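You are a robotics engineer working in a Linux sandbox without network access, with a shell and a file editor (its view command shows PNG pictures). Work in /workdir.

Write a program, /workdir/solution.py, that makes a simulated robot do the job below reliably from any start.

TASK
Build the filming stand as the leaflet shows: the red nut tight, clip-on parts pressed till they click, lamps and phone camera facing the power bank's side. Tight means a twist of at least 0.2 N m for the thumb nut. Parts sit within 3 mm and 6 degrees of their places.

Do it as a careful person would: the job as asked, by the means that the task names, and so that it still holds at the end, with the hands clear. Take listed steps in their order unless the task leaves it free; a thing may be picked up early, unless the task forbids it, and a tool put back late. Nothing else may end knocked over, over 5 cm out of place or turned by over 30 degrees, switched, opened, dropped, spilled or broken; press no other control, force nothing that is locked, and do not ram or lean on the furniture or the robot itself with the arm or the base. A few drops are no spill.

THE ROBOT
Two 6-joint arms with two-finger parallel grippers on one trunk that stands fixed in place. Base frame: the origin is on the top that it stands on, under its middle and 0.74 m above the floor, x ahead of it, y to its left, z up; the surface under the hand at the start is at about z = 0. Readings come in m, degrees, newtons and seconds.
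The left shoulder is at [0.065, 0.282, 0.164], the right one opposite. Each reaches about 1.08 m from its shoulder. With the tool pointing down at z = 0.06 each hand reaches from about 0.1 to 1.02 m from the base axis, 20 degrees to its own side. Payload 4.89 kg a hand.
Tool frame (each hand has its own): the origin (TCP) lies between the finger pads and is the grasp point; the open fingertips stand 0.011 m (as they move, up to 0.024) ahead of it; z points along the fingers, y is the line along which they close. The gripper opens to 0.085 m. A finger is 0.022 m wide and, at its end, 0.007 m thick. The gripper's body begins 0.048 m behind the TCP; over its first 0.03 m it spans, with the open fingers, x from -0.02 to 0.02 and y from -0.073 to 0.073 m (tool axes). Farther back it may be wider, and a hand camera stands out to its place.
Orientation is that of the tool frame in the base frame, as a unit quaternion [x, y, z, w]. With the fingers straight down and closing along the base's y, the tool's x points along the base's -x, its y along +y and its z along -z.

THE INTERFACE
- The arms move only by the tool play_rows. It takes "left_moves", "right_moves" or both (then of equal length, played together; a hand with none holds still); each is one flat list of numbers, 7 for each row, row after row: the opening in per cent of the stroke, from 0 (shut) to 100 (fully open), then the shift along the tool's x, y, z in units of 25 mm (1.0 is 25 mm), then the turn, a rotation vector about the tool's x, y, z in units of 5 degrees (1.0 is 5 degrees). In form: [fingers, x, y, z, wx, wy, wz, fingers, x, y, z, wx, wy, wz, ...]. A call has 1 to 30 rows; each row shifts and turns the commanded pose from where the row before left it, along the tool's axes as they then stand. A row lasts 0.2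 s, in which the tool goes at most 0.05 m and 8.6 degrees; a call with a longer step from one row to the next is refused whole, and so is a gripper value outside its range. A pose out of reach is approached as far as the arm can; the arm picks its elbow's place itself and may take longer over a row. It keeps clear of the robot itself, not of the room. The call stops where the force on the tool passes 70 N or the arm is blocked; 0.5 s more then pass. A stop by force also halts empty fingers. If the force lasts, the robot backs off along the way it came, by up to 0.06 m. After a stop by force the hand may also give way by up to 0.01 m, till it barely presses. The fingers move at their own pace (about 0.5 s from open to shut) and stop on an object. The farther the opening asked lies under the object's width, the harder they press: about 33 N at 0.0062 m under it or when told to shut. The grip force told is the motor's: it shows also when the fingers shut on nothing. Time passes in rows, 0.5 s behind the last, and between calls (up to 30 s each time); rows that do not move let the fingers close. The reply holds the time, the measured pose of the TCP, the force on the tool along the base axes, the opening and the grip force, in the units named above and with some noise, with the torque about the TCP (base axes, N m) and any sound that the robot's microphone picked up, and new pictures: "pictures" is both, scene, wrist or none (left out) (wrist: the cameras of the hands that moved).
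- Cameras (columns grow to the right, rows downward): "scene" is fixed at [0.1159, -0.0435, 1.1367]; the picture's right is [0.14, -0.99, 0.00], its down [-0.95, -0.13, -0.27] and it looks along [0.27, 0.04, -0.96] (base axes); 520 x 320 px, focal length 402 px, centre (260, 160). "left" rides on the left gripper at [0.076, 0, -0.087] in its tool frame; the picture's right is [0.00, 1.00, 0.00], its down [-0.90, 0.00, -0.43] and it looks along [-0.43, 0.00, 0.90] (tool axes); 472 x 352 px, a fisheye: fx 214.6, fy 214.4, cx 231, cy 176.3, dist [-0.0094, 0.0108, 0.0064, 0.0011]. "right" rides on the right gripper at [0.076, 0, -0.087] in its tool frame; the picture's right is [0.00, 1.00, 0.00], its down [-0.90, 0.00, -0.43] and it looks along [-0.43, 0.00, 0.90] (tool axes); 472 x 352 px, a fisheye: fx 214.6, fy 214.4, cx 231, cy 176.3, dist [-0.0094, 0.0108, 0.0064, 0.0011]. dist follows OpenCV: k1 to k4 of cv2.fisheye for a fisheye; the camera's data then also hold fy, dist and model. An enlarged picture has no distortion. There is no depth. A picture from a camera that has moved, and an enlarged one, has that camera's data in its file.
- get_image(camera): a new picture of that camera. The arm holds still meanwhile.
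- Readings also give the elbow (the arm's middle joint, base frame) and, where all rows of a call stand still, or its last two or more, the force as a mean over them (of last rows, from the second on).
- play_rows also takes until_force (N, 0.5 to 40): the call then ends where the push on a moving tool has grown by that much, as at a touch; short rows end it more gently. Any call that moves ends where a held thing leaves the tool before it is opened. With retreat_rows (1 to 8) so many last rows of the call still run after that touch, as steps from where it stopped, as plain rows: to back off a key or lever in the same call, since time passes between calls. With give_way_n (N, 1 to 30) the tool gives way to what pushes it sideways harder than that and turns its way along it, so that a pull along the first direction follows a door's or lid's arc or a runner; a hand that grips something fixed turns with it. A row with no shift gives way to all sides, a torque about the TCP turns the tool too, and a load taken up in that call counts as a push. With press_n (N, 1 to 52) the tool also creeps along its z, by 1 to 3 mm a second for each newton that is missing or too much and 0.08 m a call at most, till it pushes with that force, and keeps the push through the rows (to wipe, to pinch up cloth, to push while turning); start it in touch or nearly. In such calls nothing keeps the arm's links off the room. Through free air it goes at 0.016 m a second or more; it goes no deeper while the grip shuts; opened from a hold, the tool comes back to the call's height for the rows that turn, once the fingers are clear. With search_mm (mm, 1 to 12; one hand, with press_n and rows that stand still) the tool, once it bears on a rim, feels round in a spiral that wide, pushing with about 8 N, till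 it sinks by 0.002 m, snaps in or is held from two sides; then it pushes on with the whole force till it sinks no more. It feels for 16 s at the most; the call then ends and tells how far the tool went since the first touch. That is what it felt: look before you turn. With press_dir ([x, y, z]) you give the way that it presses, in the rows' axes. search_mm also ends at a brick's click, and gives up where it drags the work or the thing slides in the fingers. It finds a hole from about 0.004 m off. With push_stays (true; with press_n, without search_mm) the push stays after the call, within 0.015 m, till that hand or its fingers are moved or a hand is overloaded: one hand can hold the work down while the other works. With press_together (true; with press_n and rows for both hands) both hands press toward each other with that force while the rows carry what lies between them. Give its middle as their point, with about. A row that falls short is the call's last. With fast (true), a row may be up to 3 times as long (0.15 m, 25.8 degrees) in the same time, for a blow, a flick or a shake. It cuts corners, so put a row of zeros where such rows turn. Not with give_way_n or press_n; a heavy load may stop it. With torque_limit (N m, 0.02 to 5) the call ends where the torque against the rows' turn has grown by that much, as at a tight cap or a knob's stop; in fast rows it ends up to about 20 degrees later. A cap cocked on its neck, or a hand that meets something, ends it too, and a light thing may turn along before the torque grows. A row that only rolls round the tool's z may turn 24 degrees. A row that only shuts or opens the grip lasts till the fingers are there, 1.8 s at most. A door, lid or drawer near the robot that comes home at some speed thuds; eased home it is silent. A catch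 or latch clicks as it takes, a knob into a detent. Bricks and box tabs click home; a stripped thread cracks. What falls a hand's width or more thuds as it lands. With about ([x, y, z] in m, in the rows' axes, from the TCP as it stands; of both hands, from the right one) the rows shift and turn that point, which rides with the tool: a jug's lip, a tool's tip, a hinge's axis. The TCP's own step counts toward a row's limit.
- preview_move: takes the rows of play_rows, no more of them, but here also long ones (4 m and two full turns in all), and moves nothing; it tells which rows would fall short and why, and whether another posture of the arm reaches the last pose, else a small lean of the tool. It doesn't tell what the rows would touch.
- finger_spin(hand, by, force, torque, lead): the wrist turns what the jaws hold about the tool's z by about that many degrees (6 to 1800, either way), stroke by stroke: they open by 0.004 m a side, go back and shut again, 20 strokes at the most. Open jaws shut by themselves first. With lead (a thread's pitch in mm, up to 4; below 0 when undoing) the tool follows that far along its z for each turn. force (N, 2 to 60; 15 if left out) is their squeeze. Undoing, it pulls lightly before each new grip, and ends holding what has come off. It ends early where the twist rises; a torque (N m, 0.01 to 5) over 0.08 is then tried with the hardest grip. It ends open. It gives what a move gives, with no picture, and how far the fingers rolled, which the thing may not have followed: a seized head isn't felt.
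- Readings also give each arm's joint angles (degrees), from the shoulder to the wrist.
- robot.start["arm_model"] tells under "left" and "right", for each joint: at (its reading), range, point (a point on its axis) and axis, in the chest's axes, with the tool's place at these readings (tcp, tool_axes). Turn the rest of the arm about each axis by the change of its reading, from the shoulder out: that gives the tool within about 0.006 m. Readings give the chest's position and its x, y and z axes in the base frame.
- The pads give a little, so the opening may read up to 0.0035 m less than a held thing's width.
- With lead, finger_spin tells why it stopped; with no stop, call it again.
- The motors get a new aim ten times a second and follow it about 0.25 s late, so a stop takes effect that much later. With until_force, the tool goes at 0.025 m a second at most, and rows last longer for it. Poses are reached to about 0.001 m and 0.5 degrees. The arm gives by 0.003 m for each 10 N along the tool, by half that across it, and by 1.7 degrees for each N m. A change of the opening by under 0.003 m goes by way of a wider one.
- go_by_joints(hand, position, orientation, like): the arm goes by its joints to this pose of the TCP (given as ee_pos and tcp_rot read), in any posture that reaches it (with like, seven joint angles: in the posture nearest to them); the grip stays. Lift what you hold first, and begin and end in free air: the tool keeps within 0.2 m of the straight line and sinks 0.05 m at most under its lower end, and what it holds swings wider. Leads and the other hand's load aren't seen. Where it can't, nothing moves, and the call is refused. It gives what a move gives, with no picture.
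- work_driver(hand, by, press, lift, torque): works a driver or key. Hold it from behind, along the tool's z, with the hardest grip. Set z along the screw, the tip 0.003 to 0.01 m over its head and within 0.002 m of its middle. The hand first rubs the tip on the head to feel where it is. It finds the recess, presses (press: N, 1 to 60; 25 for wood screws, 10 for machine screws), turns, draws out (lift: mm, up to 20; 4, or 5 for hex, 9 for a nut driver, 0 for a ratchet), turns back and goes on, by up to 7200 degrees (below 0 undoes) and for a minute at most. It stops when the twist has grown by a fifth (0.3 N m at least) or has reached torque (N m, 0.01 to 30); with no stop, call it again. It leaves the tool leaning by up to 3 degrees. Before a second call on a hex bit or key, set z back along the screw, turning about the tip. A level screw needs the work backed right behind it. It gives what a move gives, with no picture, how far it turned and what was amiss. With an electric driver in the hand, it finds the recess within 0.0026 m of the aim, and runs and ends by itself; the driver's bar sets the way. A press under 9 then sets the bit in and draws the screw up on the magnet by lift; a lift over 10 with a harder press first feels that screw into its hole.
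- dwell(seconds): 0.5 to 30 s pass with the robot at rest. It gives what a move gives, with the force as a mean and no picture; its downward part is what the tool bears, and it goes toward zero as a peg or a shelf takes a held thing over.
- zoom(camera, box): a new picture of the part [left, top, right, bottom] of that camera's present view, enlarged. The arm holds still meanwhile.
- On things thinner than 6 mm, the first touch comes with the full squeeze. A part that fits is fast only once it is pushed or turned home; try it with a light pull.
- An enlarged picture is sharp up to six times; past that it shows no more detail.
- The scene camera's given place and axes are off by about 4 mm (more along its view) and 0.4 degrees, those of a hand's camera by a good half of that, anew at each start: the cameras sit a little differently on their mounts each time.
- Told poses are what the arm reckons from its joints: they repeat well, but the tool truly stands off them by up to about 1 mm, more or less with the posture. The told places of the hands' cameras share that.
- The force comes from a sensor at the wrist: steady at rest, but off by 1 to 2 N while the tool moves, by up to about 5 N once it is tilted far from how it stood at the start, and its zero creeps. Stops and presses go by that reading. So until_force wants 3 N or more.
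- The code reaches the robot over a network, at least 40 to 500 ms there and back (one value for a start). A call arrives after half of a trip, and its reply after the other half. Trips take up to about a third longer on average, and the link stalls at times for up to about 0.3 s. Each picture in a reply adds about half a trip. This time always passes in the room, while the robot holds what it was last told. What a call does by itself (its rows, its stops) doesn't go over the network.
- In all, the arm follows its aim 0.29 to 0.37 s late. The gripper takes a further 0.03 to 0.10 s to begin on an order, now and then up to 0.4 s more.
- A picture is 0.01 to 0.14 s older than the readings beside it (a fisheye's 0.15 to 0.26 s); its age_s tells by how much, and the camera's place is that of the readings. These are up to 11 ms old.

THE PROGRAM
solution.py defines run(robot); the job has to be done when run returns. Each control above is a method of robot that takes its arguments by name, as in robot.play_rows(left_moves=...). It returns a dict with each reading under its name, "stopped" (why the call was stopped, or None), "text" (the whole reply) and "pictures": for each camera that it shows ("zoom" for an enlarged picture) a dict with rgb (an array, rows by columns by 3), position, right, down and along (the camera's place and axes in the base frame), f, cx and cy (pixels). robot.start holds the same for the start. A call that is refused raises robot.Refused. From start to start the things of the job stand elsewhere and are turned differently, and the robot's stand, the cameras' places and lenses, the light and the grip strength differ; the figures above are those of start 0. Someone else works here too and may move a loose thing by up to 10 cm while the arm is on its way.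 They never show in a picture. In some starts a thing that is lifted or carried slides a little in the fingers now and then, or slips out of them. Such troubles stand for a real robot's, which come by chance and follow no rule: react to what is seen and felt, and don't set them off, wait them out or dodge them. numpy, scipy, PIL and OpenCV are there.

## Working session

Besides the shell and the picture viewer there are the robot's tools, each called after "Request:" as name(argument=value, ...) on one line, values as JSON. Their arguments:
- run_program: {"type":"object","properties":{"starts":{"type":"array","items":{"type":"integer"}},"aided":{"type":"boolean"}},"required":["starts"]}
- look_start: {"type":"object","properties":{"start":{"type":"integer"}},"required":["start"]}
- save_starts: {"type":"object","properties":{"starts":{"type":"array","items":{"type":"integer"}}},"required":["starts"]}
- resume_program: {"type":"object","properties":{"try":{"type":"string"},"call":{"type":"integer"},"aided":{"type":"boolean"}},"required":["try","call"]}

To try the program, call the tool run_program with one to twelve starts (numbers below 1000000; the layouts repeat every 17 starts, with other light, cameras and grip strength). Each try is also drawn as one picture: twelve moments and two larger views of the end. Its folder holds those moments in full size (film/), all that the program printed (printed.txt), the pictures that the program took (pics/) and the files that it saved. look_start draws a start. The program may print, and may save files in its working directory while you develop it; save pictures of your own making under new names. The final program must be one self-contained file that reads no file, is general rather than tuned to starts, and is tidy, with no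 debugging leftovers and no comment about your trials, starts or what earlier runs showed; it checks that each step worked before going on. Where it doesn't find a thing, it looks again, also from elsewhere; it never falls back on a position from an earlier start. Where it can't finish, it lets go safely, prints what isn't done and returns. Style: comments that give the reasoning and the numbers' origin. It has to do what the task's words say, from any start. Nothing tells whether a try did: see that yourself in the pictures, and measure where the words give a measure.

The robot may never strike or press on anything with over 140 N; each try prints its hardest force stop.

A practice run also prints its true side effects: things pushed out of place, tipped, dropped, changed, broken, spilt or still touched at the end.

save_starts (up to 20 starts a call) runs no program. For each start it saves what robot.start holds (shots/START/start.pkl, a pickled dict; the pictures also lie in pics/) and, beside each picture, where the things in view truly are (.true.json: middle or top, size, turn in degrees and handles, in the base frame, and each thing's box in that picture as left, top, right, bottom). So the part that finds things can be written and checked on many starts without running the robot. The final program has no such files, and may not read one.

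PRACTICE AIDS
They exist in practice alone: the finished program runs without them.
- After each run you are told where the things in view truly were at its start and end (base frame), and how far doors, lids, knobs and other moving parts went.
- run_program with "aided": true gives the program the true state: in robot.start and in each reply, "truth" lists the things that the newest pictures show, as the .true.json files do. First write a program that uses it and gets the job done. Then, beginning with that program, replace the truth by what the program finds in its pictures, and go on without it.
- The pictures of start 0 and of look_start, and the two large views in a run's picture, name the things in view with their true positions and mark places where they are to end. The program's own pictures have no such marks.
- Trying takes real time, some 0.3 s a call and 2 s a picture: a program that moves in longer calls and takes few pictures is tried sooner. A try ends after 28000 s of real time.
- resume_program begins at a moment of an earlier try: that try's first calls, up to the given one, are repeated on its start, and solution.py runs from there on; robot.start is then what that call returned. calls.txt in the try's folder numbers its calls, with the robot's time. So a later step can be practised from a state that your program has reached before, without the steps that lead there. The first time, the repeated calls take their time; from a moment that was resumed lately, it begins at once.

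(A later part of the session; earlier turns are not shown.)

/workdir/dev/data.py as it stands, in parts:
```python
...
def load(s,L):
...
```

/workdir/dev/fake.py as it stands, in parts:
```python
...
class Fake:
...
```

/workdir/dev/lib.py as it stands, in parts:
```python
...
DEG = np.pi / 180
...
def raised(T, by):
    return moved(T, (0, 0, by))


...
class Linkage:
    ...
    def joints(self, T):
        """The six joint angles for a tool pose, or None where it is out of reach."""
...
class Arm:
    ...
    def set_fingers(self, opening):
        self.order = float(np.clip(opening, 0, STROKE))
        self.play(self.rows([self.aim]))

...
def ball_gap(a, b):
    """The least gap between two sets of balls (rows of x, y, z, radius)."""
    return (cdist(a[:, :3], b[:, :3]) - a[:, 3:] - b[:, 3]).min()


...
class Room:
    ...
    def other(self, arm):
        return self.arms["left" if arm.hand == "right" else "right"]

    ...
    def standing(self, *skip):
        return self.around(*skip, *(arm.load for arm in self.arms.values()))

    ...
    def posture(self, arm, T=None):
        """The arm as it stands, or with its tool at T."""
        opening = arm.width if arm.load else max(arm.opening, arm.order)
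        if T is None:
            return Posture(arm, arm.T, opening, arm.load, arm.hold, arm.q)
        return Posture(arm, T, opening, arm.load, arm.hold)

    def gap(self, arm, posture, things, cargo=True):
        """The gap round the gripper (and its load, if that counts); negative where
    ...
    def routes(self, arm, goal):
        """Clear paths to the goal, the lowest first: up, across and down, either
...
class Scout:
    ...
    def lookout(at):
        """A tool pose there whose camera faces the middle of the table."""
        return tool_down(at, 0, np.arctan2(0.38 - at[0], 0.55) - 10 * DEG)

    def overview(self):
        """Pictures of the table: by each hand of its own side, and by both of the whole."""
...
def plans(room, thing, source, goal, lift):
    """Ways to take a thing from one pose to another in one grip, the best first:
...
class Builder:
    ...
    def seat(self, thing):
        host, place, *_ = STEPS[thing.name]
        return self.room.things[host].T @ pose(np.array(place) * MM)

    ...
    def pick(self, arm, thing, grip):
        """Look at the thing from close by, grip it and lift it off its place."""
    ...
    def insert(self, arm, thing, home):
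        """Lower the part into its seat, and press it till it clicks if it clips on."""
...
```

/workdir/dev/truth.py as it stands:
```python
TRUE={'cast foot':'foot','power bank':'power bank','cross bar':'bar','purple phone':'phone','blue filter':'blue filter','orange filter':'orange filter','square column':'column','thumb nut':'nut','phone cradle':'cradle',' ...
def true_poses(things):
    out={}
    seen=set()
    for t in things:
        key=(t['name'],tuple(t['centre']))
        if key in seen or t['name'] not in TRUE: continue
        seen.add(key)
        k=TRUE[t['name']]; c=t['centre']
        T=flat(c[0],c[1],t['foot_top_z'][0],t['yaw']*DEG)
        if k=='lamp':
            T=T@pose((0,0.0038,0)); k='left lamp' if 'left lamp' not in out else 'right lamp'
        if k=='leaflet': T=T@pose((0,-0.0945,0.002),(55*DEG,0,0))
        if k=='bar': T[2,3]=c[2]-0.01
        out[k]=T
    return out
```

```bash
cd /workdir; ls -la --time-style=full-iso runs/021_start*/ | grep -E "log.txt|film.png|state_power|:$"; tail -45 runs/021_start1/calls.txt | cut -c1-200; cat dev/fake.py; cat /tmp/plan.py; cat /tmp/t.py; cat dev/data.py
```

```text
runs/021_start1/:
-rw-r--r--  1 agent agent 1499378 1970-01-01 00:00:00.000000000 +0000 film.png
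-rw-r--r--  1 agent agent    3772 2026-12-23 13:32:56.091389392 +0000 log.txt
-rw-r--r--  1 agent agent 1506176 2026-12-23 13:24:13.324808548 +0000 state_powerbank.pkl
runs/021_start11/:
-rw-r--r--  1 agent agent 1480887 1970-01-01 00:00:00.000000000 +0000 film.png
-rw-r--r--  1 agent agent     394 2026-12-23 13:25:15.911372573 +0000 log.txt
-rw-r--r--  1 agent agent 1506179 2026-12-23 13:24:02.830659884 +0000 state_powerbank.pkl
runs/021_start4/:
-rw-r--r--  1 agent agent 1277353 1970-01-01 00:00:00.000000000 +0000 film.png
-rw-r--r--  1 agent agent     615 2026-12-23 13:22:20.531366163 +0000 log.txt
200 387.0 s play_rows
201 388.3 s play_rows
202 396.9 s play_rows
203 398.4 s play_rows
204 402.4 s play_rows
205 403.7 s play_rows
206 410.4 s play_rows
207 411.9 s play_rows
208 416.0 s play_rows
209 417.2 s play_rows
210 425.7 s play_rows
211 427.4 s play_rows
212 429.5 s play_rows
213 430.8 s play_rows
214 432.2 s play_rows
215 433.7 s play_rows
216 435.2 s play_rows
217 436.7 s play_rows
218 438.1 s play_rows
219 439.6 s play_rows
220 441.1 s play_rows
221 442.5 s play_rows
222 444.0 s play_rows
223 445.5 s play_rows
224 446.9 s play_rows
225 448.4 s play_rows
226 449.9 s play_rows
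227 451.4 s play_rows
228 452.8 s play_rows
229 454.3 s play_rows
230 455.8 s play_rows
231 457.3 s play_rows
232 458.7 s play_rows
233 460.2 s play_rows
234 461.7 s play_rows
235 463.1 s play_rows
236 464.6 s play_rows
237 466.1 s play_rows
238 467.6 s play_rows
239 469.0 s play_rows
240 470.5 s play_rows
241 471.9 s play_rows
242 473.4 s play_rows
243 474.9 s play_rows
244 475.1 s get_image
"""Kinematic stand-in for the robot (no physics, blank pictures) for planning tests."""
import pickle, json, numpy as np
from scipy.spatial.transform import Rotation
def truth_of(s):
    return sum([json.load(open(f'/workdir/shots/{s}/pics/000_{c}.true.json'))['things'] for c in ('scene','left','right')],[])
class Fake:
    class Refused(Exception): pass
    def __init__(self,s,L):
        self.L=L; self.start=pickle.load(open(f'/workdir/shots/{s}/start.pkl','rb')); self.start['truth']=truth_of(s)
        self.state={k:v for k,v in self.start.items() if k.startswith(('left','right'))}
        self.link={h:L.Linkage(self.start,h) for h in L.HANDS}
        self.T={h:L.pose(self.start[h+'_ee_pos'],Rotation.from_quat(self.start[h+'_tcp_rot']).as_rotvec()) for h in L.HANDS}
        self.in_tool={h:L.inv(self.T[h])@L.camera_pose(self.start['pictures'][h]) for h in L.HANDS}
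        self.calls=0; self.rows=0; self.width={h:0 for h in L.HANDS}
    def play_rows(self,left_moves=None,right_moves=None,**o):
        L=self.L; self.calls+=1
        for h,m in (('left',left_moves),('right',right_moves)):
            if m is None: continue
            m=np.array(m).reshape(-1,7); assert len(m)<=30; self.rows+=len(m)
            for r in m:
                assert np.linalg.norm(r[1:4])*0.025<=0.05 and np.linalg.norm(r[4:])*5<=8.6+(16 if abs(r[4:6]).max()<1e-6 else 0),r
                self.T[h]=self.T[h]@L.pose(r[1:4]*0.025,r[4:]*5*L.DEG)
            q=self.link[h].joints(self.T[h]); assert q is not None,self.T[h]
            self.state[h+'_ee_pos']=list(self.T[h][:3,3]); self.state[h+'_tcp_rot']=list(Rotation.from_matrix(self.T[h][:3,:3]).as_quat())
            self.state[h+'_joint angles']=list(np.insert(q,2,0)/L.DEG); self.state[h+'_opening']=max(self.width[h],m[-1,0]/100*0.085)
        return dict(self.state,stopped=None,text='')
    def preview_move(self,**o): return dict(text='every row is in reach')
    def zoom(self,camera,box):
        T=self.T[camera]@self.in_tool[camera]
        return dict(pictures=dict(zoom=dict(rgb=np.zeros((8,8,3),'uint8'),position=T[:3,3],right=T[:3,0],down=T[:3,1],along=T[:3,2],f=300,cx=4,cy=4)))
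import sys,time,pickle; sys.path.insert(0,'/workdir/dev')
import lib as L, fake, numpy as np
from lib import *
ns=dict(vars(L)); exec(open('/workdir/dev/truth.py').read(),ns)
for k in GRIPS: print(k,[(int(g.width*1e3),round(g.tilt/DEG)) for g in grips(k)]) if sys.argv[1]=='0' else 0
for s in map(int,sys.argv[1:]):
    robot=fake.Fake(s,L); b=Builder(robot); room=b.room; room.least_swing={}
    for n,T in pickle.load(open('/workdir/dev/layouts.pkl','rb'))[s].items(): room.things[n].T=T
    out=[]; t0=time.time()
    for n,(host,place,depth,clip) in STEPS.items():
        th=room.things[n]
        p=next(plans(room,th,th.T,b.seat(th),depth*MM+0.025),None)
        out.append(f'{n[:6]}:'+('NONE***' if p is None else f'{p[0].hand[0]}{p[1].width*1e3:.0f}'+(f'/{p[1].tilt/DEG:.0f}' if p[1].tilt else '')))
        th.T=b.seat(th); th.host=room.things[host]
    print(s,f'{time.time()-t0:.0f}s',' '.join(out),flush=True)
import sys,time; sys.path.insert(0,'/workdir/dev')
import lib as L, data, numpy as np, cv2, grid
from lib import *
order=['foot','bar','block','bar rest','left lamp','right lamp','cradle','microphone','power bank','nut','windshield','phone','blue filter','orange filter','column']
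for s in map(int,sys.argv[1:]):
    room,eyes,allviews,truth=data.load(s,L)
    views=[v for v in allviews if v.spot!='cal']
    t0=time.time(); line=[]
    def go(n):
        th=room.things[n]; m,T=locate(th,views,room.standing(th)); th.T=T
        if T is None: line.append(f'{n}: NONE'); return
        ts=[truth['left lamp'],truth['right lamp']] if 'lamp' in n else [truth[n]]
        W=min(ts,key=lambda W:np.linalg.norm(W[:3,3]-T[:3,3]))
        d=np.linalg.norm(apply(W,th.shape.centre)-apply(T,th.shape.centre))/MM
        sym={'column':90,'cradle':180,'power bank':180,'blue filter':180,'orange filter':180,'bar rest':180}.get(n,360)
        a=0 if th.shape.round.all() else ((yaw_of(T)-yaw_of(W))/DEG+sym/2)%sym-sym/2
        bad='***' if d>3 or abs(a)>3 else ''
        line.append(f'{bad}{n[:5]} {m:.2f}'+(f' {d:.1f}mm {a:.0f}d' if bad else '')+(f' lean{lean_of(T)/DEG:.0f}' if n=='bar' else ''))
    for n in ('leaflet','foot'): go(n)
    for h in HANDS:
        eyes.calibrate(h,[v for v in allviews if v.camera==h],room.things['foot'])
        line.append(f"{np.round(eyes.mounts[h][:3,3]/MM,1)}{np.round(turn_of(eyes.mounts[h])/DEG,2)} foot{np.round((room.things['foot'].T-truth['foot'])[:2,3]/MM,1)}")
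    line.append('\n   ')
    for n in order[1:]: go(n)
    print(s,f'{time.time()-t0:.0f}s',', '.join(line),flush=True)
"""Offline access to the survey data."""
import pickle, glob, numpy as np, importlib, sys
sys.path.insert(0,'/workdir/dev')
import fake
def load(s,L):
    d=pickle.load(open(glob.glob(f'/workdir/runs/01[23]_start{s}/survey.pkl')[0],'rb'))
    robot=fake.Fake(s%17,L); robot.start=d['start']
    room=L.Room(robot); eyes=L.Eyes(room); views=[]
    for v in d['views']:
        for h,a in room.arms.items(): a.read(v['arms'][h])
        T=v['told'].copy(); c=v['camera']; T[:3,3]+=room.arms[c].T[:3,3]-L.apply(T,L.inv(eyes.in_tool[c])[:3,3])
        w=L.View(dict(rgb=v['rgb'],position=T[:3,3],right=T[:3,0],down=T[:3,1],along=T[:3,2],f=v['f'],cx=v['centre'][0]+.5,cy=v['centre'][1]+.5),v['camera'],eyes.mounts,eyes.screens())
        w.spot=v['spot']; w.arms=v['arms']; views.append(w)
    ns=dict(vars(L)); exec(open('/workdir/dev/truth.py').read(),ns)
    truth=ns['true_poses'](d['start']['truth']+fake.truth_of(s%17)[:0])
    for n,T in ns['true_poses'](fake.truth_of(s%17)).items(): truth.setdefault(n,T)
    return room,eyes,views,truth
```

```bash
cd /workdir; ls runs; cat dev/x_mech.py; for r in 018 019 020; do echo "-- $r"; cat runs/${r}_start1/log.txt | cut -c1-200 | grep -v look | head -70; done
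```

```text
002_start0
003_start0
004_start0
005_start3
006_start0
007_start7
008_start7
009_start12
010_start29
011_start17
011_start18
011_start19
011_start20
011_start21
011_start22
011_start23
011_start24
011_start25
012_start17
012_start18
012_start19
012_start20
012_start21
012_start22
012_start23
012_start24
012_start25
013_start26
013_start27
013_start28
013_start29
013_start30
013_start31
013_start32
013_start33
014_start1
015_start1
016_start1
017_start1
018_start1
019_start1
020_start1
021_start1
021_start11
021_start4
def run(robot):
    robot,b,resumed=begin(robot); room=b.room
    try:
        if not resumed: b.scout.survey()
        for n,(host,place,depth,clip) in STEPS.items():
            th=room.things[n]; depth*=MM
            if th.host: continue
            log('==',n,'call',robot.n); save_state(b,n.replace(' ',''))
            arm,grip,A,B=next(plans(room,th,th.T,b.seat(th),depth+0.025))
            turn=inv(b.seat(th))@B; th.T=A
            b.pick(arm,th,grip); log('  width',arm.width,'hold vs plan',diff(inv(grip.G),arm.hold,np.eye(4)))
            at=b.offer(arm,th,turn)
            def state(what): log(f'  {what}: off {diff(at,arm.T,np.eye(4))} F{r1(arm.force)} M{r1(arm.reply[arm.hand+"_torque"],2)} {arm.reply.get("heard","")}')
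            for force in (3,5,8,12,16):
                arm.follow([moved(arm.aim,(0,0,at[2,3]-arm.T[2,3]-0.008))],step=0.001,until_force=force); state(f'touch {force}')
                if n=='nut' or arm.reply.get('heard') or (not clip and force==5): break
            if n=='nut':
                arm.load=None
                def roll(angle,lead,step,**o):
                    count=int(np.ceil(abs(angle)/step))
                    poses=[arm.aim@pose((0,0,lead*a/2/np.pi),(0,0,a)) for a in np.linspace(0,angle,count+1)[1:]]
                    arm.play(arm.rows(poses+poses[-1:]*2),**o)
                    arm.aim=arm.T if arm.reply['stopped'] else poses[-1]
                    return arm.reply['stopped']
                allow=lambda: arm.reply[arm.hand+" joints allow a turn about the tool's z of"]
                for k in range(12):
                    log(allow(),r1(arm.q/DEG))
                    st=roll((max(allow())-10)*DEG,1.25*MM,20*DEG if arm.T[2,3]-at[2,3]>0.002 else 14*DEG,torque_limit=0.08); state('fwd')
                    if st: break
                    arm.set_fingers(0.032); state('open')
                    roll((min(allow())+10)*DEG,0,23*DEG); state('back')
                    arm.set_fingers(0); state('shut')
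                for k in range(14):
                    arm.follow([arm.aim@flat(0,0,0,2*DEG)],settle=2); state('turn')
                    if arm.reply[arm.hand+'_torque'][2]>0.3: break
                arm.set_fingers(0.032); arm.follow([raised(arm.aim,0.07)])
                b.scout.measure(arm,room.things['bar'],x=.002,y=.002,rz=5*DEG)
                return
            else:
                arm.follow([raised(arm.aim,0.001)],settle=3); state('pull 1')
                arm.follow([raised(arm.aim,0.001)],settle=3); state('pull 2')
                arm.follow([raised(arm.aim,-0.005)],step=0.001,until_force=6); state('back')
            b.let_go(arm,grip)
            th.T=b.seat(th); th.host=room.things[host]
            b.scout.measure(arm,th,x=0.004,y=0.004,z=0.008,rz=5*DEG,rx=3*DEG,ry=3*DEG)
    except Exception: log(traceback.format_exc())
-- 018
== nut call 177
   #186 t313 play r {'until_force': 6} p[545.8, -256.9, 28.4] F[0.0, -0.8, -0.1] M[0.12, -0.01, 0.01] w38.8   
  width 0.0269 hold vs plan [0.1, 0.0, 0.0] [0.0, 0.0, 0.0]
   #203 t337 play r {'until_force': 3} p[249.0, -22.1, 170.1] F[-0.1, -0.6, -0.1] M[0.08, -0.01, 0.02] w26.9  stopped in row 9 (right hand): touch 
  touch 3: off [0.2, -0.1, 7.7] [0.3, 0.1, 0.4] F[-0.1, -0.6, -0.1] M[0.08, -0.01, 0.02] 
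   new keys {'fingers rolled': '1010.0', 'strokes': '7'}
   #204 t402 fing r {'hand': 'right', 'by': 1800, 'lead': 1.25} p[248.0, -22.0, 166.3] F[0.5, -0.4, 0.2] M[0.07, 0.05, 0.0] w41.1 1010.0  
  spun: off [-0.8, -0.0, 3.9] [1.2, 0.3, -109.3] F[0.5, -0.4, 0.2] M[0.07, 0.05, 0.0] 
   #205 t464 fing r {'hand': 'right', 'by': 1800, 'lead': 1.25} p[248.3, -22.0, 162.9] F[0.6, -0.9, -0.7] M[0.11, -0.04, 0.0] w40.8 900.0  
  spun: off [-0.5, -0.0, 0.5] [1.1, -0.2, -109.0] F[0.6, -0.9, -0.7] M[0.11, -0.04, 0.0] 
   #206 t490 fing r {'hand': 'right', 'by': 1800, 'lead': 1.25} p[247.9, -22.3, 162.5] F[0.4, -0.7, 0.3] M[0.11, 0.02, 0.06] w26.5 276.0 it has come off its thread and is still held 
  spun: off [-0.9, -0.3, 0.1] [0.6, -0.8, -27.1] F[0.4, -0.7, 0.3] M[0.11, 0.02, 0.06] 
  grip: off [-0.9, -0.3, 0.2] [0.6, -0.9, -25.6] F[0.1, -0.2, -0.4] M[0.05, -0.02, 0.01] 
   new keys {'heard': 'pop'}
   #209 t493 play r {} p[247.8, -22.2, 162.4] F[0.3, -1.1, -0.6] M[0.17, 0.04, 0.08] w25.8   ['pop']
  turn: off [-1.0, -0.2, -0.0] [0.6, -0.9, -28.6] F[0.3, -1.1, -0.6] M[0.17, 0.04, 0.08] pop
  turn: off [-1.0, -0.2, -0.0] [0.5, -0.9, -31.2] F[-0.1, -0.9, -0.5] M[0.13, -0.03, 0.26] 
  turn: off [-1.1, -0.2, -0.0] [0.5, -0.9, -34.1] F[0.5, -0.6, 0.1] M[0.1, 0.06, 0.27] 
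  turn: off [-1.1, -0.1, -0.0] [0.4, -0.9, -37.0] F[-0.1, -0.5, -0.3] M[0.12, -0.04, 0.23] 
  turn: off [-1.1, -0.1, -0.1] [0.4, -0.9, -40.0] F[-0.3, -1.0, -0.1] M[0.16, -0.07, 0.22] 
  turn: off [-1.2, -0.1, -0.1] [0.6, -0.9, -43.2] F[0.1, -1.2, -0.3] M[0.18, 0.01, 0.19] 
  turn: off [-1.2, -0.1, -0.1] [0.5, -0.9, -46.1] F[0.1, -1.0, -0.7] M[0.14, 0.0, 0.16] 
  turn: off [-1.2, -0.0, -0.1] [0.5, -0.9, -49.2] F[0.0, -0.6, -0.2] M[0.12, -0.04, 0.13] 
  turn: off [-1.2, -0.0, -0.1] [0.8, -0.8, -52.5] F[-0.5, -0.6, 0.5] M[0.12, -0.12, 0.11] 
  turn: off [-1.2, -0.0, -0.1] [0.7, -0.8, -55.5] F[0.1, -0.8, -0.6] M[0.11, 0.02, 0.05] 
  turn: off [-1.2, -0.0, -0.1] [0.7, -0.8, -58.3] F[0.1, -0.4, -0.1] M[0.06, 0.01, 0.12] 
  turn: off [-1.2, -0.0, -0.2] [0.7, -0.8, -60.9] F[0.1, -0.9, 0.6] M[0.17, 0.0, 0.21] 
  turn: off [-1.3, -0.0, -0.2] [1.0, -0.5, -64.2] F[-0.6, -0.7, -0.3] M[0.12, -0.05, 0.29] 
  turn: off [-1.3, 0.1, -0.2] [0.9, -0.5, -67.1] F[0.6, -1.0, 0.0] M[0.15, 0.07, 0.28] 
== cradle call 226
   #237 t540 play l {'until_force': 6} p[374.5, 111.7, 37.8] F[0.2, 0.4, 1.2] M[-0.05, -0.01, 0.01] w32.0   
  width 0.0201 hold vs plan [0.5, 0.0, -0.4] [0.0, 0.0, 0.0]
   #258 t572 play l {'until_force': 3} p[218.6, -10.9, 173.0] F[0.4, 0.7, 2.3] M[-0.09, 0.07, 0.01] w20.1  stopped in row 15 (left hand): touch 
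  touch 3: off [-0.7, -0.3, 1.2] [-0.2, -0.4, -0.2] F[0.4, 0.7, 2.3] M[-0.09, 0.07, 0.01] 
   #259 t574 play l {'until_force': 5} p[218.6, -10.7, 172.1] F[0.5, 0.4, 2.2] M[-0.04, 0.0, 0.01] w20.1  stopped in row 5 (left hand): touch ['snap']
  touch 5: off [-0.7, -0.1, 0.3] [-0.1, -0.5, -0.2] F[0.5, 0.4, 2.2] M[-0.04, 0.0, 0.01] snap
  pull 1: off [-0.7, -0.1, 0.4] [-0.1, -0.5, -0.2] F[0.8, 0.2, -1.3] M[-0.05, -0.02, 0.02] 
  pull 2: off [-0.7, 0.0, 1.5] [-0.2, -0.4, -0.2] F[0.8, -0.1, -1.5] M[0.01, 0.07, 0.01] 
   #262 t579 play l {'until_force': 6} p[218.5, -10.6, 171.7] F[0.0, 0.0, 1.4] M[0.03, -0.01, 0.02] w20.1  stopped in row 6 (left hand): touch 
  back: off [-0.8, 0.0, -0.1] [-0.1, -0.5, -0.2] F[0.0, 0.0, 1.4] M[0.03, -0.01, 0.02] 
== microphone call 266
   #275 t602 play r {'until_force': 6} p[277.3, -281.2, 66.4] F[0.0, -0.7, -0.4] M[0.12, -0.02, 0.01] w27.5   
  width 0.016 hold vs plan [-0.2, 0.0, -0.0] [0.0, 0.0, 0.0]
   #294 t634 play r {'until_force': 3} p[226.3, -78.0, 200.3] F[1.2, -0.5, -1.9] M[0.08, -0.07, -0.01] w16.0  stopped in row 18 (right hand): touch ['snap']
  touch 3: off [0.1, -0.0, 0.1] [0.0, -0.1, -0.1] F[1.2, -0.5, -1.9] M[0.08, -0.07, -0.01] snap
  pull 1: off [0.3, -0.3, 1.5] [0.0, -0.1, -0.1] F[0.9, -0.5, -3.5] M[0.09, -0.06, -0.02] 
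  pull 2: off [0.3, -0.0, 2.2] [-0.0, 0.0, -0.1] F[0.9, 0.0, -4.7] M[0.07, -0.03, 0.0] 
   #297 t640 play r {'until_force': 6} p[226.9, -78.4, 200.3] F[0.1, -0.6, -0.1] M[0.07, -0.06, 0.01] w16.0  stopped in row 7 (right hand): touch 
  back: off [0.7, -0.4, 0.1] [0.1, -0.1, -0.1] F[0.1, -0.6, -0.1] M[0.07, -0.06, 0.01] 
== left lamp call 301
   #309 t659 play r {'until_force': 6} p[451.2, -425.5, 58.6] F[-0.2, -0.7, -0.7] M[0.12, -0.03, 0.03] w66.0   
  width 0.0541 hold vs plan [0.4, 0.0, 0.7] [0.0, 0.0, 0.0]
   #329 t695 play r {'until_force': 3} p[281.8, 96.1, 192.6] F[-0.8, -0.7, 0.7] M[0.22, -0.17, 0.02] w54.1  stopped in row 18 (right hand): touch ['snap, snap']
  touch 3: off [0.6, 0.2, -0.4] [0.0, 0.2, 0.0] F[-0.8, -0.7, 0.7] M[0.22, -0.17, 0.02] snap, snap
  pull 1: off [0.5, 0.0, -0.3] [0.0, 0.2, 0.0] F[0.0, -1.4, -3.7] M[0.26, -0.11, 0.02] 
  pull 2: off [0.5, -0.1, -0.2] [0.0, 0.2, 0.0] F[0.2, -1.7, -7.1] M[0.29, -0.09, 0.02] 
   #332 t701 play r {'until_force': 6} p[281.9, 96.2, 192.5] F[-0.2, -1.2, 3.5] M[0.05, 0.05, -0.01] w54.1   
  back: off [0.7, 0.3, -0.5] [-0.1, 0.2, 0.0] F[-0.1, -1.4, 3.5] M[0.08, 0.05, -0.01] 
== right lamp call 337
   #346 t730 play r {'until_force': 6} p[337.8, -385.2, 58.3] F[-0.2, -0.5, 0.0] M[0.08, -0.03, 0.02] w66.0   
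  width 0.0541 hold vs plan [0.0, 0.0, 0.2] [0.0, 0.0, 0.0]
   #362 t755 play r {'until_force': 3} p[192.1, -130.5, 192.6] F[-0.8, -2.1, -1.1] M[0.31, -0.03, 0.01] w54.1  stopped in row 17 (right hand): touch ['snap']
  touch 3: off [0.0, 0.2, 0.1] [0.1, 0.1, -0.0] F[-0.8, -2.1, -1.1] M[0.31, -0.03, 0.01] snap
  pull 1: off [0.0, 0.3, 0.1] [0.0, 0.1, -0.0] F[-0.1, -1.0, -6.5] M[0.3, -0.06, 0.0] 
   #364 t758 play r {} p[191.9, -130.6, 195.5] F[0.1, -0.7, -1.1] M[0.1, 0.0, 0.01] w54.1   ['pop']
  pull 2: off [-0.2, 0.1, 3.0] [-0.2, 0.0, -0.0] F[0.1, -0.7, -1.1] M[0.1, 0.0, 0.01] pop
   #365 t760 play r {'until_force': 6} p[191.7, -130.9, 192.5] F[0.1, -1.2, 0.7] M[0.16, -0.01, 0.01] w54.1  stopped in row 8 (right hand): touch ['snap']
  back: off [-0.4, -0.2, -0.0] [0.0, 0.1, -0.0] F[0.1, -1.2, 0.7] M[0.16, -0.01, 0.01] snap
== windshield call 369
Traceback (most recent call last):
-- 019
== nut call 177
   #185 t311 play r {'until_force': 6} p[545.3, -257.4, 28.5] F[-0.3, -0.7, -0.2] M[0.11, -0.03, 0.02] w38.8   
  width 0.0269 hold vs plan [0.1, 0.0, -0.0] [0.0, 0.0, 0.0]
   #205 t341 play r {'until_force': 3} p[248.2, -21.9, 170.3] F[-0.3, -0.4, -0.2] M[0.09, 0.02, 0.01] w26.9  stopped in row 8 (right hand): touch 
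  touch 3: off [-0.7, 0.4, 8.0] [0.1, 0.0, -0.2] F[-0.3, -0.4, -0.2] M[0.09, 0.02, 0.01] 
[130.0, -210.0] [46.9, -4.2, 120.8, 116.6, 89.9, 39.3]
   #206 t344 play r {'torque_limit': 0.08} p[248.2, -21.9, 169.9] F[-0.1, -1.2, -0.5] M[0.2, -0.02, 0.01] w26.9   
  fwd: off [-0.7, 0.4, 7.6] [0.1, 0.1, -119.8] F[-0.1, -1.2, -0.5] M[0.2, -0.02, 0.01] 
  open: off [-0.7, 0.4, 7.6] [0.1, 0.1, -119.8] F[-0.1, -1.3, -0.3] M[0.18, -0.01, 0.01] 
  back: off [-0.1, 0.1, 7.3] [0.3, 0.3, -159.8] F[1.0, -0.3, -0.3] M[0.05, 0.13, 0.0] 
  shut: off [-0.2, 0.2, 7.4] [0.3, 0.5, -159.9] F[0.4, 0.4, -0.1] M[0.13, 0.12, -0.01] 
[330.0, -10.0] [46.8, -4.3, 121.1, 117.2, 89.9, -161.1]
   #210 t356 play r {'torque_limit': 0.08} p[248.2, -22.3, 168.8] F[0.2, 1.8, 1.8] M[0.23, 0.15, 0.01] w26.5   
  fwd: off [-0.7, -0.0, 6.5] [-0.0, 0.3, -120.2] F[0.2, 1.8, 1.8] M[0.23, 0.15, 0.01] 
  open: off [-0.7, -0.3, 6.3] [0.6, 0.0, -119.8] F[0.2, -0.3, -0.4] M[0.05, 0.02, 0.0] 
  back: off [-0.5, -0.1, 6.1] [-0.2, -0.0, -159.8] F[0.0, -1.5, 0.1] M[0.23, -0.01, -0.01] 
  shut: off [-0.6, 0.1, 6.2] [-0.2, -0.0, -159.8] F[-0.5, 0.0, 0.6] M[0.15, 0.0, 0.0] 
[330.0, -10.0] [46.9, -4.0, 120.9, 116.8, 90.0, -161.0]
   #214 t369 play r {'torque_limit': 0.08} p[248.5, -22.1, 167.3] F[0.3, 2.1, 2.3] M[0.18, 0.16, 0.02] w26.9   
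  fwd: off [-0.4, 0.2, 5.0] [0.1, 0.6, -120.0] F[0.3, 2.1, 2.3] M[0.18, 0.16, 0.02] 
  open: off [-0.5, -0.1, 3.8] [0.1, 0.0, -120.0] F[-0.1, -0.7, -0.7] M[0.13, -0.02, 0.0] 
  back: off [-0.1, 0.1, 4.1] [0.2, 0.2, -159.8] F[0.0, -0.2, -0.3] M[0.02, 0.0, 0.0] 
  shut: off [-0.1, 0.3, 4.2] [0.2, 0.2, -159.8] F[-0.6, 0.8, 0.1] M[0.09, 0.0, -0.01] 
[330.0, -10.0] [46.9, -4.0, 121.3, 117.4, 89.9, -161.1]
   #218 t382 play r {'torque_limit': 0.08} p[248.6, -21.8, 165.3] F[-0.3, -0.2, 1.9] M[0.13, 0.12, 0.0] w26.9   
  fwd: off [-0.3, 0.5, 3.0] [0.1, 0.0, -120.0] F[-0.3, -0.2, 1.9] M[0.13, 0.12, 0.0] 
  open: off [-0.5, -0.3, 2.0] [0.1, 0.0, -120.0] F[0.0, -0.2, -0.5] M[0.03, 0.0, 0.0] 
  back: off [-0.7, -0.2, 2.3] [0.2, 0.2, -159.9] F[-0.2, -0.9, -0.1] M[0.13, -0.03, 0.0] 
  shut: off [-0.8, 0.1, 2.4] [0.2, 0.2, -160.0] F[-0.4, 0.4, 0.2] M[0.2, 0.04, -0.02] 
[330.0, -10.0] [46.9, -3.9, 121.5, 117.7, 89.9, -160.9]
   #222 t397 play r {'torque_limit': 0.08} p[248.1, -22.1, 163.6] F[0.2, -1.3, 0.2] M[0.16, 0.16, 0.01] w25.8   
  fwd: off [-0.8, 0.2, 1.3] [0.2, 0.4, -119.8] F[0.2, -1.3, 0.2] M[0.16, 0.16, 0.01] 
  open: off [0.3, 0.1, 1.3] [0.0, -0.1, -119.8] F[0.2, -0.6, -0.7] M[0.12, 0.02, 0.01] 
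  back: off [-0.0, 0.2, 0.8] [0.2, 0.2, -159.8] F[0.4, -0.6, -0.1] M[0.08, 0.05, 0.0] 
  shut: off [-0.1, 0.4, 0.9] [0.1, 0.3, -159.8] F[-0.6, 0.1, 0.2] M[0.15, 0.0, 0.0] 
[330.0, -10.0] [46.9, -3.8, 121.6, 118.1, 89.9, -161.1]
   #226 t412 play r {'torque_limit': 0.08} p[248.5, -21.9, 162.2] F[0.8, 2.8, -0.7] M[0.29, 0.04, 0.05] w26.9   
  fwd: off [-0.4, 0.4, -0.1] [0.1, 0.3, -120.0] F[0.8, 2.8, -0.7] M[0.29, 0.04, 0.05] 
  open: off [-0.4, 0.6, -0.1] [-0.0, 0.3, -120.2] F[0.4, -0.9, -0.4] M[0.14, 0.03, 0.02] 
  back: off [-0.6, -0.0, 0.6] [0.0, -0.2, -159.7] F[-0.2, -0.4, -0.4] M[0.06, -0.03, 0.0] 
  shut: off [-0.8, 0.2, 0.8] [0.0, -0.0, -159.7] F[-0.9, 1.1, -0.2] M[0.1, -0.04, 0.0] 
[330.0, -10.0] [47.0, -3.7, 121.5, 117.9, 90.0, -161.2]
   #230 t430 play r {'torque_limit': 0.08} p[248.2, -22.1, 161.9] F[0.1, -0.8, -3.4] M[0.18, -0.06, 0.0] w26.9   
  fwd: off [-0.7, 0.2, -0.4] [0.0, 0.0, -119.6] F[0.1, -0.8, -3.4] M[0.18, -0.06, 0.0] 
  open: off [-0.3, -0.2, 1.0] [0.0, 0.0, -119.6] F[0.0, -0.7, -0.6] M[0.11, -0.01, 0.0] 
  back: off [-0.5, -0.1, 0.5] [-0.0, 0.2, -159.8] F[0.1, -0.7, -0.2] M[0.1, 0.01, 0.02] 
  shut: off [-0.6, -0.0, 0.7] [-0.0, 0.2, -159.3] F[0.0, 0.3, 0.2] M[0.11, 0.04, 0.0] 
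[330.0, -10.0] [46.9, -3.7, 121.6, 117.9, 89.9, -161.6]
   new keys {'heard': 'pop'}
   #234 t441 play r {'torque_limit': 0.08} p[248.2, -22.2, 162.6] F[-0.5, -0.9, -0.6] M[0.12, -0.04, -0.08] w25.8  stopped in row 11 (right hand): the torque grew by the amount asked ['pop']
  fwd: off [-0.7, 0.1, 0.3] [0.1, -0.1, 80.4] F[-0.5, -0.9, -0.6] M[0.12, -0.04, -0.08] pop
  turn: off [-0.7, 0.1, 0.3] [0.0, -0.1, 80.6] F[0.2, -0.7, 0.0] M[0.08, 0.02, 0.02] 
  turn: off [-0.7, 0.1, 0.3] [0.0, -0.1, 78.5] F[0.6, -0.9, 0.0] M[0.15, 0.08, 0.06] 
  turn: off [-0.7, 0.1, 0.3] [0.0, -0.1, 76.6] F[0.1, -0.3, 0.0] M[0.04, 0.01, 0.1] 
  turn: off [-0.8, 0.1, 0.3] [0.0, -0.1, 74.7] F[0.2, -0.4, -0.5] M[0.06, 0.01, 0.1] 
  turn: off [-0.8, 0.1, 0.2] [0.0, -0.1, 72.7] F[0.9, -0.5, 0.1] M[0.09, 0.14, 0.11] 
  turn: off [-0.8, 0.1, 0.2] [0.0, -0.1, 70.6] F[0.3, -1.4, -0.4] M[0.19, 0.02, 0.15] 
  turn: off [-0.8, 0.1, 0.2] [0.0, -0.1, 68.8] F[0.2, -0.8, -0.3] M[0.1, 0.01, 0.13] 
  turn: off [-0.8, 0.2, 0.2] [0.0, -0.1, 66.8] F[0.2, -0.4, 0.0] M[0.05, 0.01, 0.16] 
  turn: off [-0.8, 0.2, 0.2] [0.0, -0.1, 64.8] F[0.0, -0.9, 0.5] M[0.14, -0.02, 0.2] 
  turn: off [-0.8, 0.2, 0.2] [0.0, -0.1, 62.9] F[0.3, -1.5, 0.0] M[0.2, 0.01, 0.22] 
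  turn: off [-0.8, 0.3, 0.2] [0.0, -0.1, 60.7] F[0.5, -0.9, -0.2] M[0.17, 0.02, 0.24] 
  turn: off [-0.8, 0.3, 0.2] [0.0, -0.1, 58.9] F[0.2, -0.4, 0.3] M[0.08, -0.02, 0.26] 
  turn: off [-0.8, 0.3, 0.2] [0.0, -0.1, 56.7] F[0.7, -0.9, -0.5] M[0.14, 0.04, 0.27] 
  turn: off [-0.8, 0.4, 0.2] [0.0, -0.1, 55.1] F[0.1, -1.1, -0.3] M[0.15, -0.03, 0.23] 
-- 020
  begin: off [0.0, 0.0, 0.0] [0.0, 0.0, 0.0] F[0.0, -1.1, -0.3] M[0.16, -0.03, 0.21] w26.5 
  turn back: off [0.0, 0.0, 0.0] [-0.0, -0.0, 0.4] F[-0.2, -1.0, -0.6] M[0.17, -0.04, 0.01] w26.5 
  turn back: off [0.0, 0.0, 0.0] [0.1, -0.1, 1.4] F[0.0, -0.7, -0.3] M[0.15, 0.01, 0.0] w26.5 
  turn back: off [-0.1, 0.0, 0.0] [0.1, -0.1, 2.4] F[-0.1, -0.6, -0.3] M[0.13, -0.02, 0.01] w26.5 
  down: off [0.0, 0.1, 0.0] [-0.0, -0.0, 2.4] F[-0.2, -0.9, 2.2] M[0.12, -0.01, 0.02] w26.5 
   new keys {'heard': 'snap'}
   #255 t470 play r {} p[248.2, -22.0, 162.5] F[-0.3, -2.3, 5.1] M[0.11, 0.1, 0.02] w26.5   ['snap']
  down: off [0.1, 0.0, 0.1] [-0.0, -0.0, 2.6] F[-0.3, -2.3, 5.1] M[0.11, 0.1, 0.02] w26.5 snap
  down: off [0.2, 0.0, 0.0] [0.1, -0.1, 2.6] F[-0.9, -2.4, 7.6] M[0.09, 0.07, 0.03] w26.5 
  down: off [0.2, 0.0, 0.0] [0.1, -0.1, 2.6] F[-1.3, -3.0, 10.0] M[0.05, 0.09, 0.06] w26.5 
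  down: off [0.2, 0.1, -0.2] [-0.0, -0.2, 2.6] F[-1.8, -3.1, 12.4] M[0.06, 0.07, 0.11] w26.5 
  up: off [0.2, 0.1, -0.3] [-0.0, -0.2, 2.6] F[-1.7, -2.7, 10.2] M[0.05, 0.04, 0.09] w26.5 
  up: off [0.2, 0.1, -0.3] [-0.0, -0.2, 2.6] F[-1.3, -2.4, 7.7] M[0.08, 0.03, 0.09] w26.5 
  up: off [0.2, 0.1, -0.3] [-0.0, -0.2, 2.6] F[-0.9, -2.0, 5.3] M[0.12, 0.01, 0.08] w26.5 
  up: off [0.2, 0.1, -0.3] [-0.0, -0.2, 2.6] F[-0.6, -1.4, 2.7] M[0.13, -0.02, 0.08] w26.5 
  up: off [0.2, 0.0, -0.3] [-0.0, -0.2, 2.6] F[-0.3, -1.2, 0.2] M[0.15, -0.05, 0.09] w26.5 
  up: off [0.1, 0.0, -0.3] [-0.0, -0.2, 2.6] F[-0.1, -0.1, -3.2] M[0.07, -0.1, 0.08] w26.5 
  up: off [0.1, 0.0, -0.2] [-0.0, -0.2, 2.6] F[0.1, -0.1, -6.9] M[0.09, -0.11, 0.09] w26.5 
   #266 t488 play r {} p[248.4, -21.9, 165.3] F[0.4, -0.8, -3.3] M[0.17, -0.01, 0.0] w26.5   ['pop']
  up: off [0.3, 0.1, 2.9] [-0.0, -0.2, 2.4] F[0.4, -0.8, -3.3] M[0.17, -0.01, 0.0] w26.5 pop
  up: off [0.2, 0.0, 4.1] [-0.0, -0.2, 2.4] F[0.2, -0.9, -3.1] M[0.14, 0.0, 0.01] w26.5 
  up: off [0.4, 0.2, 5.2] [-0.0, -0.2, 2.4] F[-0.2, -1.0, -3.0] M[0.16, -0.06, -0.01] w26.5 
  up: off [0.1, 0.1, 6.3] [-0.0, -0.2, 2.4] F[0.1, -1.0, -3.1] M[0.16, -0.01, 0.0] w26.5 
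  up: off [0.4, 0.0, 7.8] [-0.0, -0.2, 2.4] F[0.1, -1.2, -3.5] M[0.17, -0.02, -0.01] w26.5 
   new keys {'taken': ''}
```

```bash
cd /workdir
cat > /tmp/d11.py <<'EOF'
import sys,time,pickle; sys.path.insert(0,'/workdir/dev')
import lib as L, fake, numpy as np
from lib import *
s=11
robot=fake.Fake(s,L); b=Builder(robot); room=b.room
b.scout.overview()
room.least_swing={}
for n,T in pickle.load(open('/workdir/dev/layouts.pkl','rb'))[s].items(): room.things[n].T=T
th=room.things['power bank']
for arm,grip,A,B in plans(room,th,th.T,b.seat(th),0.032):
    print(arm.hand,grip.tilt/DEG,np.round(arm.linkage.joints(A@grip.G)/DEG),np.round(arm.linkage.joints(B@grip.G)/DEG))
print(robot.start['arm_model']['right']['range'])
for h,a in room.arms.items(): print(h,a.linkage.base,a.linkage.upper,a.linkage.fore,a.linkage.offset,a.linkage.wrist,a.linkage.tool)
for s in range(17):
    st=pickle.load(open(f'/workdir/shots/{s}/start.pkl','rb')); print(s,st['left_ee_pos'],st['right_ee_pos'],st['left_joint angles'][0],st['right_joint angles'][0],st['chest position'])
EOF
python3 /tmp/d11.py
```

```text
right -14.999999999999998 [  78.   37.   95.  144.   98. -146.] [  46.    8.  137.  156.  101. -136.]
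right -14.999999999999998 [  78.   37.   95.  144.   98. -146.] [ 34.  11. 124. 122.  82.  32.]
right 29.999999999999996 [ 81.  38. 102. 164. 108.  34.] [ 53.  12. 142. 174. 113.  48.]
right -29.999999999999996 [  81.   38.  102.  164.  108. -146.] [  53.   12.  142.  174.  113. -132.]
right -29.999999999999996 [  81.   38.  102.  164.  108. -146.] [ 31.  17. 116. 106.  76.  26.]
right 29.999999999999996 [ 81.  38. 102. 164. 108.  34.] [  31.   17.  116.  106.   76. -154.]
left -45.0 [ 76.  -7. 157. 123. 128. -51.] [36. 32. 96. 90. 65. 28.]
left -45.0 [ 76.  -7. 157. 123. 128. -51.] [  67.   28.  127.  175.  131. -119.]
left 45.0 [ 76.  -7. 157. 123. 128. 129.] [ 67.  28. 127. 175. 131.  61.]
left 45.0 [ 76.  -7. 157. 123. 128. 129.] [  36.   32.   96.   90.   65. -152.]
left -59.99999999999999 [ 84.   8. 150. 111. 134. -33.] [34. 40. 88. 73. 60. 19.]
[[-170.0, 170.0], [-95.0, 112.0], [0.0, 0.0], [2.0, 164.0], [-66.0, 273.0], [-170.0, 170.0], [-175.0, 175.0]]
left [0.0601 0.42   0.1639] 0.42506695157016666 0.39198319695331346 0.1339939 0.1000268 0.24204650000000003
right [ 0.0601 -0.42    0.1639] 0.42507701781671914 0.391993124756644 0.1340239 0.09999142999999994 0.24209185999999996
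0 [0.6114, 0.3041, 0.2464] [0.56, -0.2348, 0.3249] -1.9 5.8 [-0.0001, -0.0001, 0.164]
1 [0.5946, 0.2134, 0.3039] [0.5205, -0.2085, 0.325] 7.6 9.3 [-0.0, -0.0001, 0.164]
2 [0.5346, 0.171, 0.3232] [0.5782, -0.3283, 0.3329] 13.2 -4.7 [-0.0001, -0.0001, 0.164]
3 [0.5472, 0.1237, 0.3208] [0.5056, -0.243, 0.3001] 17.7 5.4 [-0.0001, -0.0001, 0.1641]
4 [0.5826, 0.4293, 0.3475] [0.5554, -0.0789, 0.2529] -15.9 21.6 [0.0, 0.0001, 0.164]
5 [0.5196, 0.3162, 0.3087] [0.5741, -0.166, 0.2513] -3.8 12.8 [-0.0001, 0.0, 0.164]
6 [0.5428, 0.1415, 0.3366] [0.5215, -0.2072, 0.3502] 16.0 9.5 [0.0001, -0.0, 0.1638]
7 [0.5309, 0.1814, 0.2543] [0.6349, -0.4685, 0.2725] 12.1 -18.2 [-0.0001, 0.0, 0.1639]
8 [0.5181, 0.3775, 0.2889] [0.5291, -0.1871, 0.2534] -11.6 11.6 [-0.0001, 0.0, 0.1641]
9 [0.6474, 0.3638, 0.3133] [0.5275, -0.1908, 0.2864] -7.7 11.2 [0.0001, 0.0, 0.1639]
10 [0.6263, 0.2427, 0.2555] [0.6537, -0.2813, 0.2564] 4.3 0.5 [-0.0001, 0.0001, 0.164]
11 [0.5283, 0.1911, 0.3281] [0.6219, -0.3406, 0.2556] 11.2 -5.6 [0.0001, -0.0, 0.1639]
12 [0.532, 0.3461, 0.2839] [0.5459, -0.1287, 0.301] -7.5 17.2 [0.0002, -0.0, 0.1639]
13 [0.611, 0.4017, 0.2491] [0.5446, -0.1352, 0.253] -12.2 16.7 [0.0, 0.0001, 0.164]
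14 [0.6298, 0.4014, 0.2775] [0.5493, -0.1169, 0.2585] -11.7 18.4 [0.0, 0.0, 0.1641]
15 [0.6763, 0.4386, 0.2468] [0.5411, -0.1489, 0.3352] -14.3 15.3 [0.0001, 0.0, 0.164]
16 [0.5193, 0.4111, 0.2527] [0.5982, -0.1453, 0.3144] -15.8 14.2 [0.0001, -0.0, 0.164]
```

View /workdir/runs/021_start11/film.png

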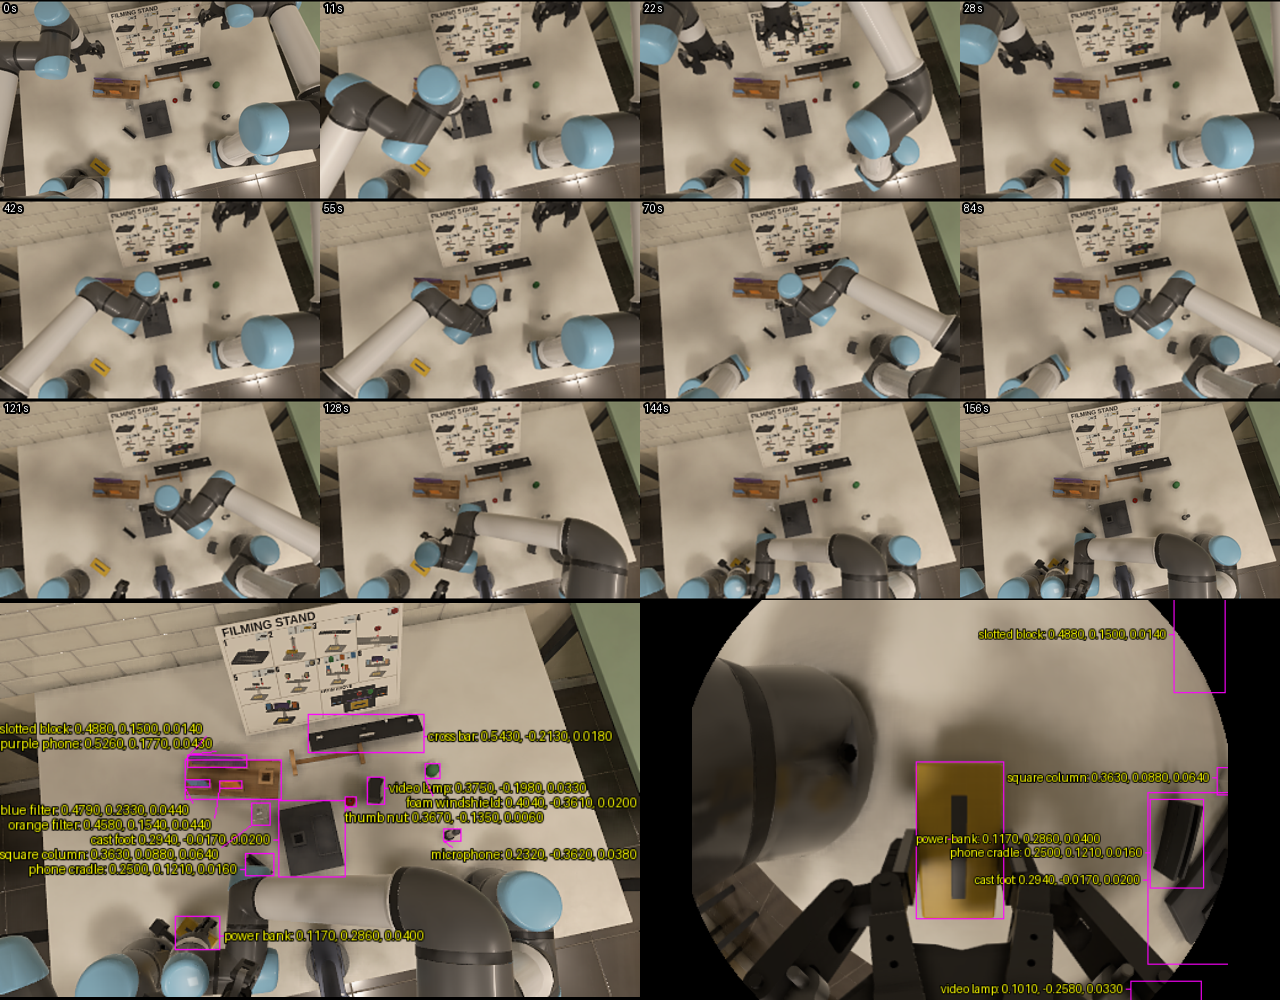

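```bash
cd /workdir; cat > /tmp/d11.py <<'EOF'
import sys,time,pickle; sys.path.insert(0,'/workdir/dev')
import lib as L, fake, numpy as np
from lib import *
def why(room,arm,goal):
    print('from',np.round(arm.T[:3,3],3),np.round(arm.q/DEG),'other',np.round(room.other(arm).q/DEG))
    n=0
    for path,checked in room.routes(arm,goal):
        ps=[room.posture(arm,T) for T in checked]
        g=[ball_gap(p.balls,room.posture(room.other(arm)).balls) for p in ps]
        print(' route h',round(path[0][2,3],2),len(path),'gap other',np.round(min(g),3),np.argmin(g),len(g)); n+=1
    print(n,'routes')
robot=fake.Fake(4,L); b=Builder(robot); room=b.room
try: b.scout.overview()
except NoWay as e: print(e); why(room,room.arms['right'],b.scout.lookout((0.49,-0.02,0.44)))
s=11
robot=fake.Fake(s,L); b=Builder(robot); room=b.room
b.scout.overview()
room.least_swing={}
for n,T in pickle.load(open('/workdir/dev/layouts.pkl','rb'))[s].items(): room.things[n].T=T
th=room.things['power bank']
arm,grip,A,B=next(plans(room,th,th.T,b.seat(th),0.032))
th.T=A; b.scout.confirm=lambda *a: True; robot.width[arm.hand]=0
arm.set_fingers(grip.open); robot.width[arm.hand]=grip.width
b.pick(arm,th,grip)
over=raised(B@grip.G,0.032)
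why(room,arm,over)
for dz in np.arange(0,0.3,0.03): print(round(dz,2),room.gap(arm,room.posture(arm,raised(arm.T,dz)),room.standing()),room.gap(arm,room.posture(arm,raised(over,dz)),room.standing()))
t=time.time(); 
for k in range(100): room.gap(arm,room.posture(arm,raised(over,0.05)),room.standing())
print((time.time()-t)*10,'ms')
EOF
python3 /tmp/d11.py
```

```text
the right arm finds no clear way to [ 0.49 -0.02  0.44]
from [ 0.401 -0.141  0.44 ] [19. -2. 76. 63. 86. 19.] other [-13.   6.  66.  51.  95. -12.]
0 routes
from [0.114 0.283 0.063] [  78.   34.   94.  140.   98. -146.] other [ 70. -28.  95.  67.  90.   9.]
 route h 0.12 17 gap other 0.023 2 25
 route h 0.15 17 gap other 0.018 7 25
 route h 0.18 17 gap other -0.01 6 25
 route h 0.21 17 gap other -0.038 6 25
 route h 0.24 17 gap other -0.042 4 25
 route h 0.27 17 gap other -0.042 6 25
 route h 0.3 17 gap other -0.046 5 25
 route h 0.33 17 gap other -0.043 6 25
 route h 0.36 17 gap other -0.057 4 25
 route h 0.39 17 gap other -0.062 4 25
 route h 0.42 17 gap other -0.062 4 25
 route h 0.45 17 gap other -0.071 4 25
 route h 0.48 17 gap other -0.07 4 25
 route h 0.51 17 gap other -0.07 4 25
 route h 0.54 17 gap other -0.068 5 25
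 route h 0.21 28 gap other -0.036 6 36
 route h 0.24 28 gap other -0.042 4 36
 route h 0.27 28 gap other -0.041 5 36
 route h 0.3 28 gap other -0.046 5 36
 route h 0.33 28 gap other -0.043 6 36
 route h 0.36 28 gap other -0.057 4 36
 route h 0.39 28 gap other -0.062 4 36
 route h 0.42 28 gap other -0.062 4 36
 route h 0.45 28 gap other -0.071 4 36
 route h 0.48 28 gap other -0.07 4 36
 route h 0.51 28 gap other -0.07 4 36
 route h 0.54 28 gap other -0.068 5 36
27 routes
0.0 0.029999999999999978 0.025024188298524288
0.03 0.05 0.04678984932653663
0.06 0.05 0.05
0.09 0.05 0.05
0.12 0.05 0.05
0.15 0.05 0.05
0.18 0.05 0.05
0.21 0.05 0.05
0.24 0.05 0.05
0.27 0.05 0.05
2.137320041656494 ms
```

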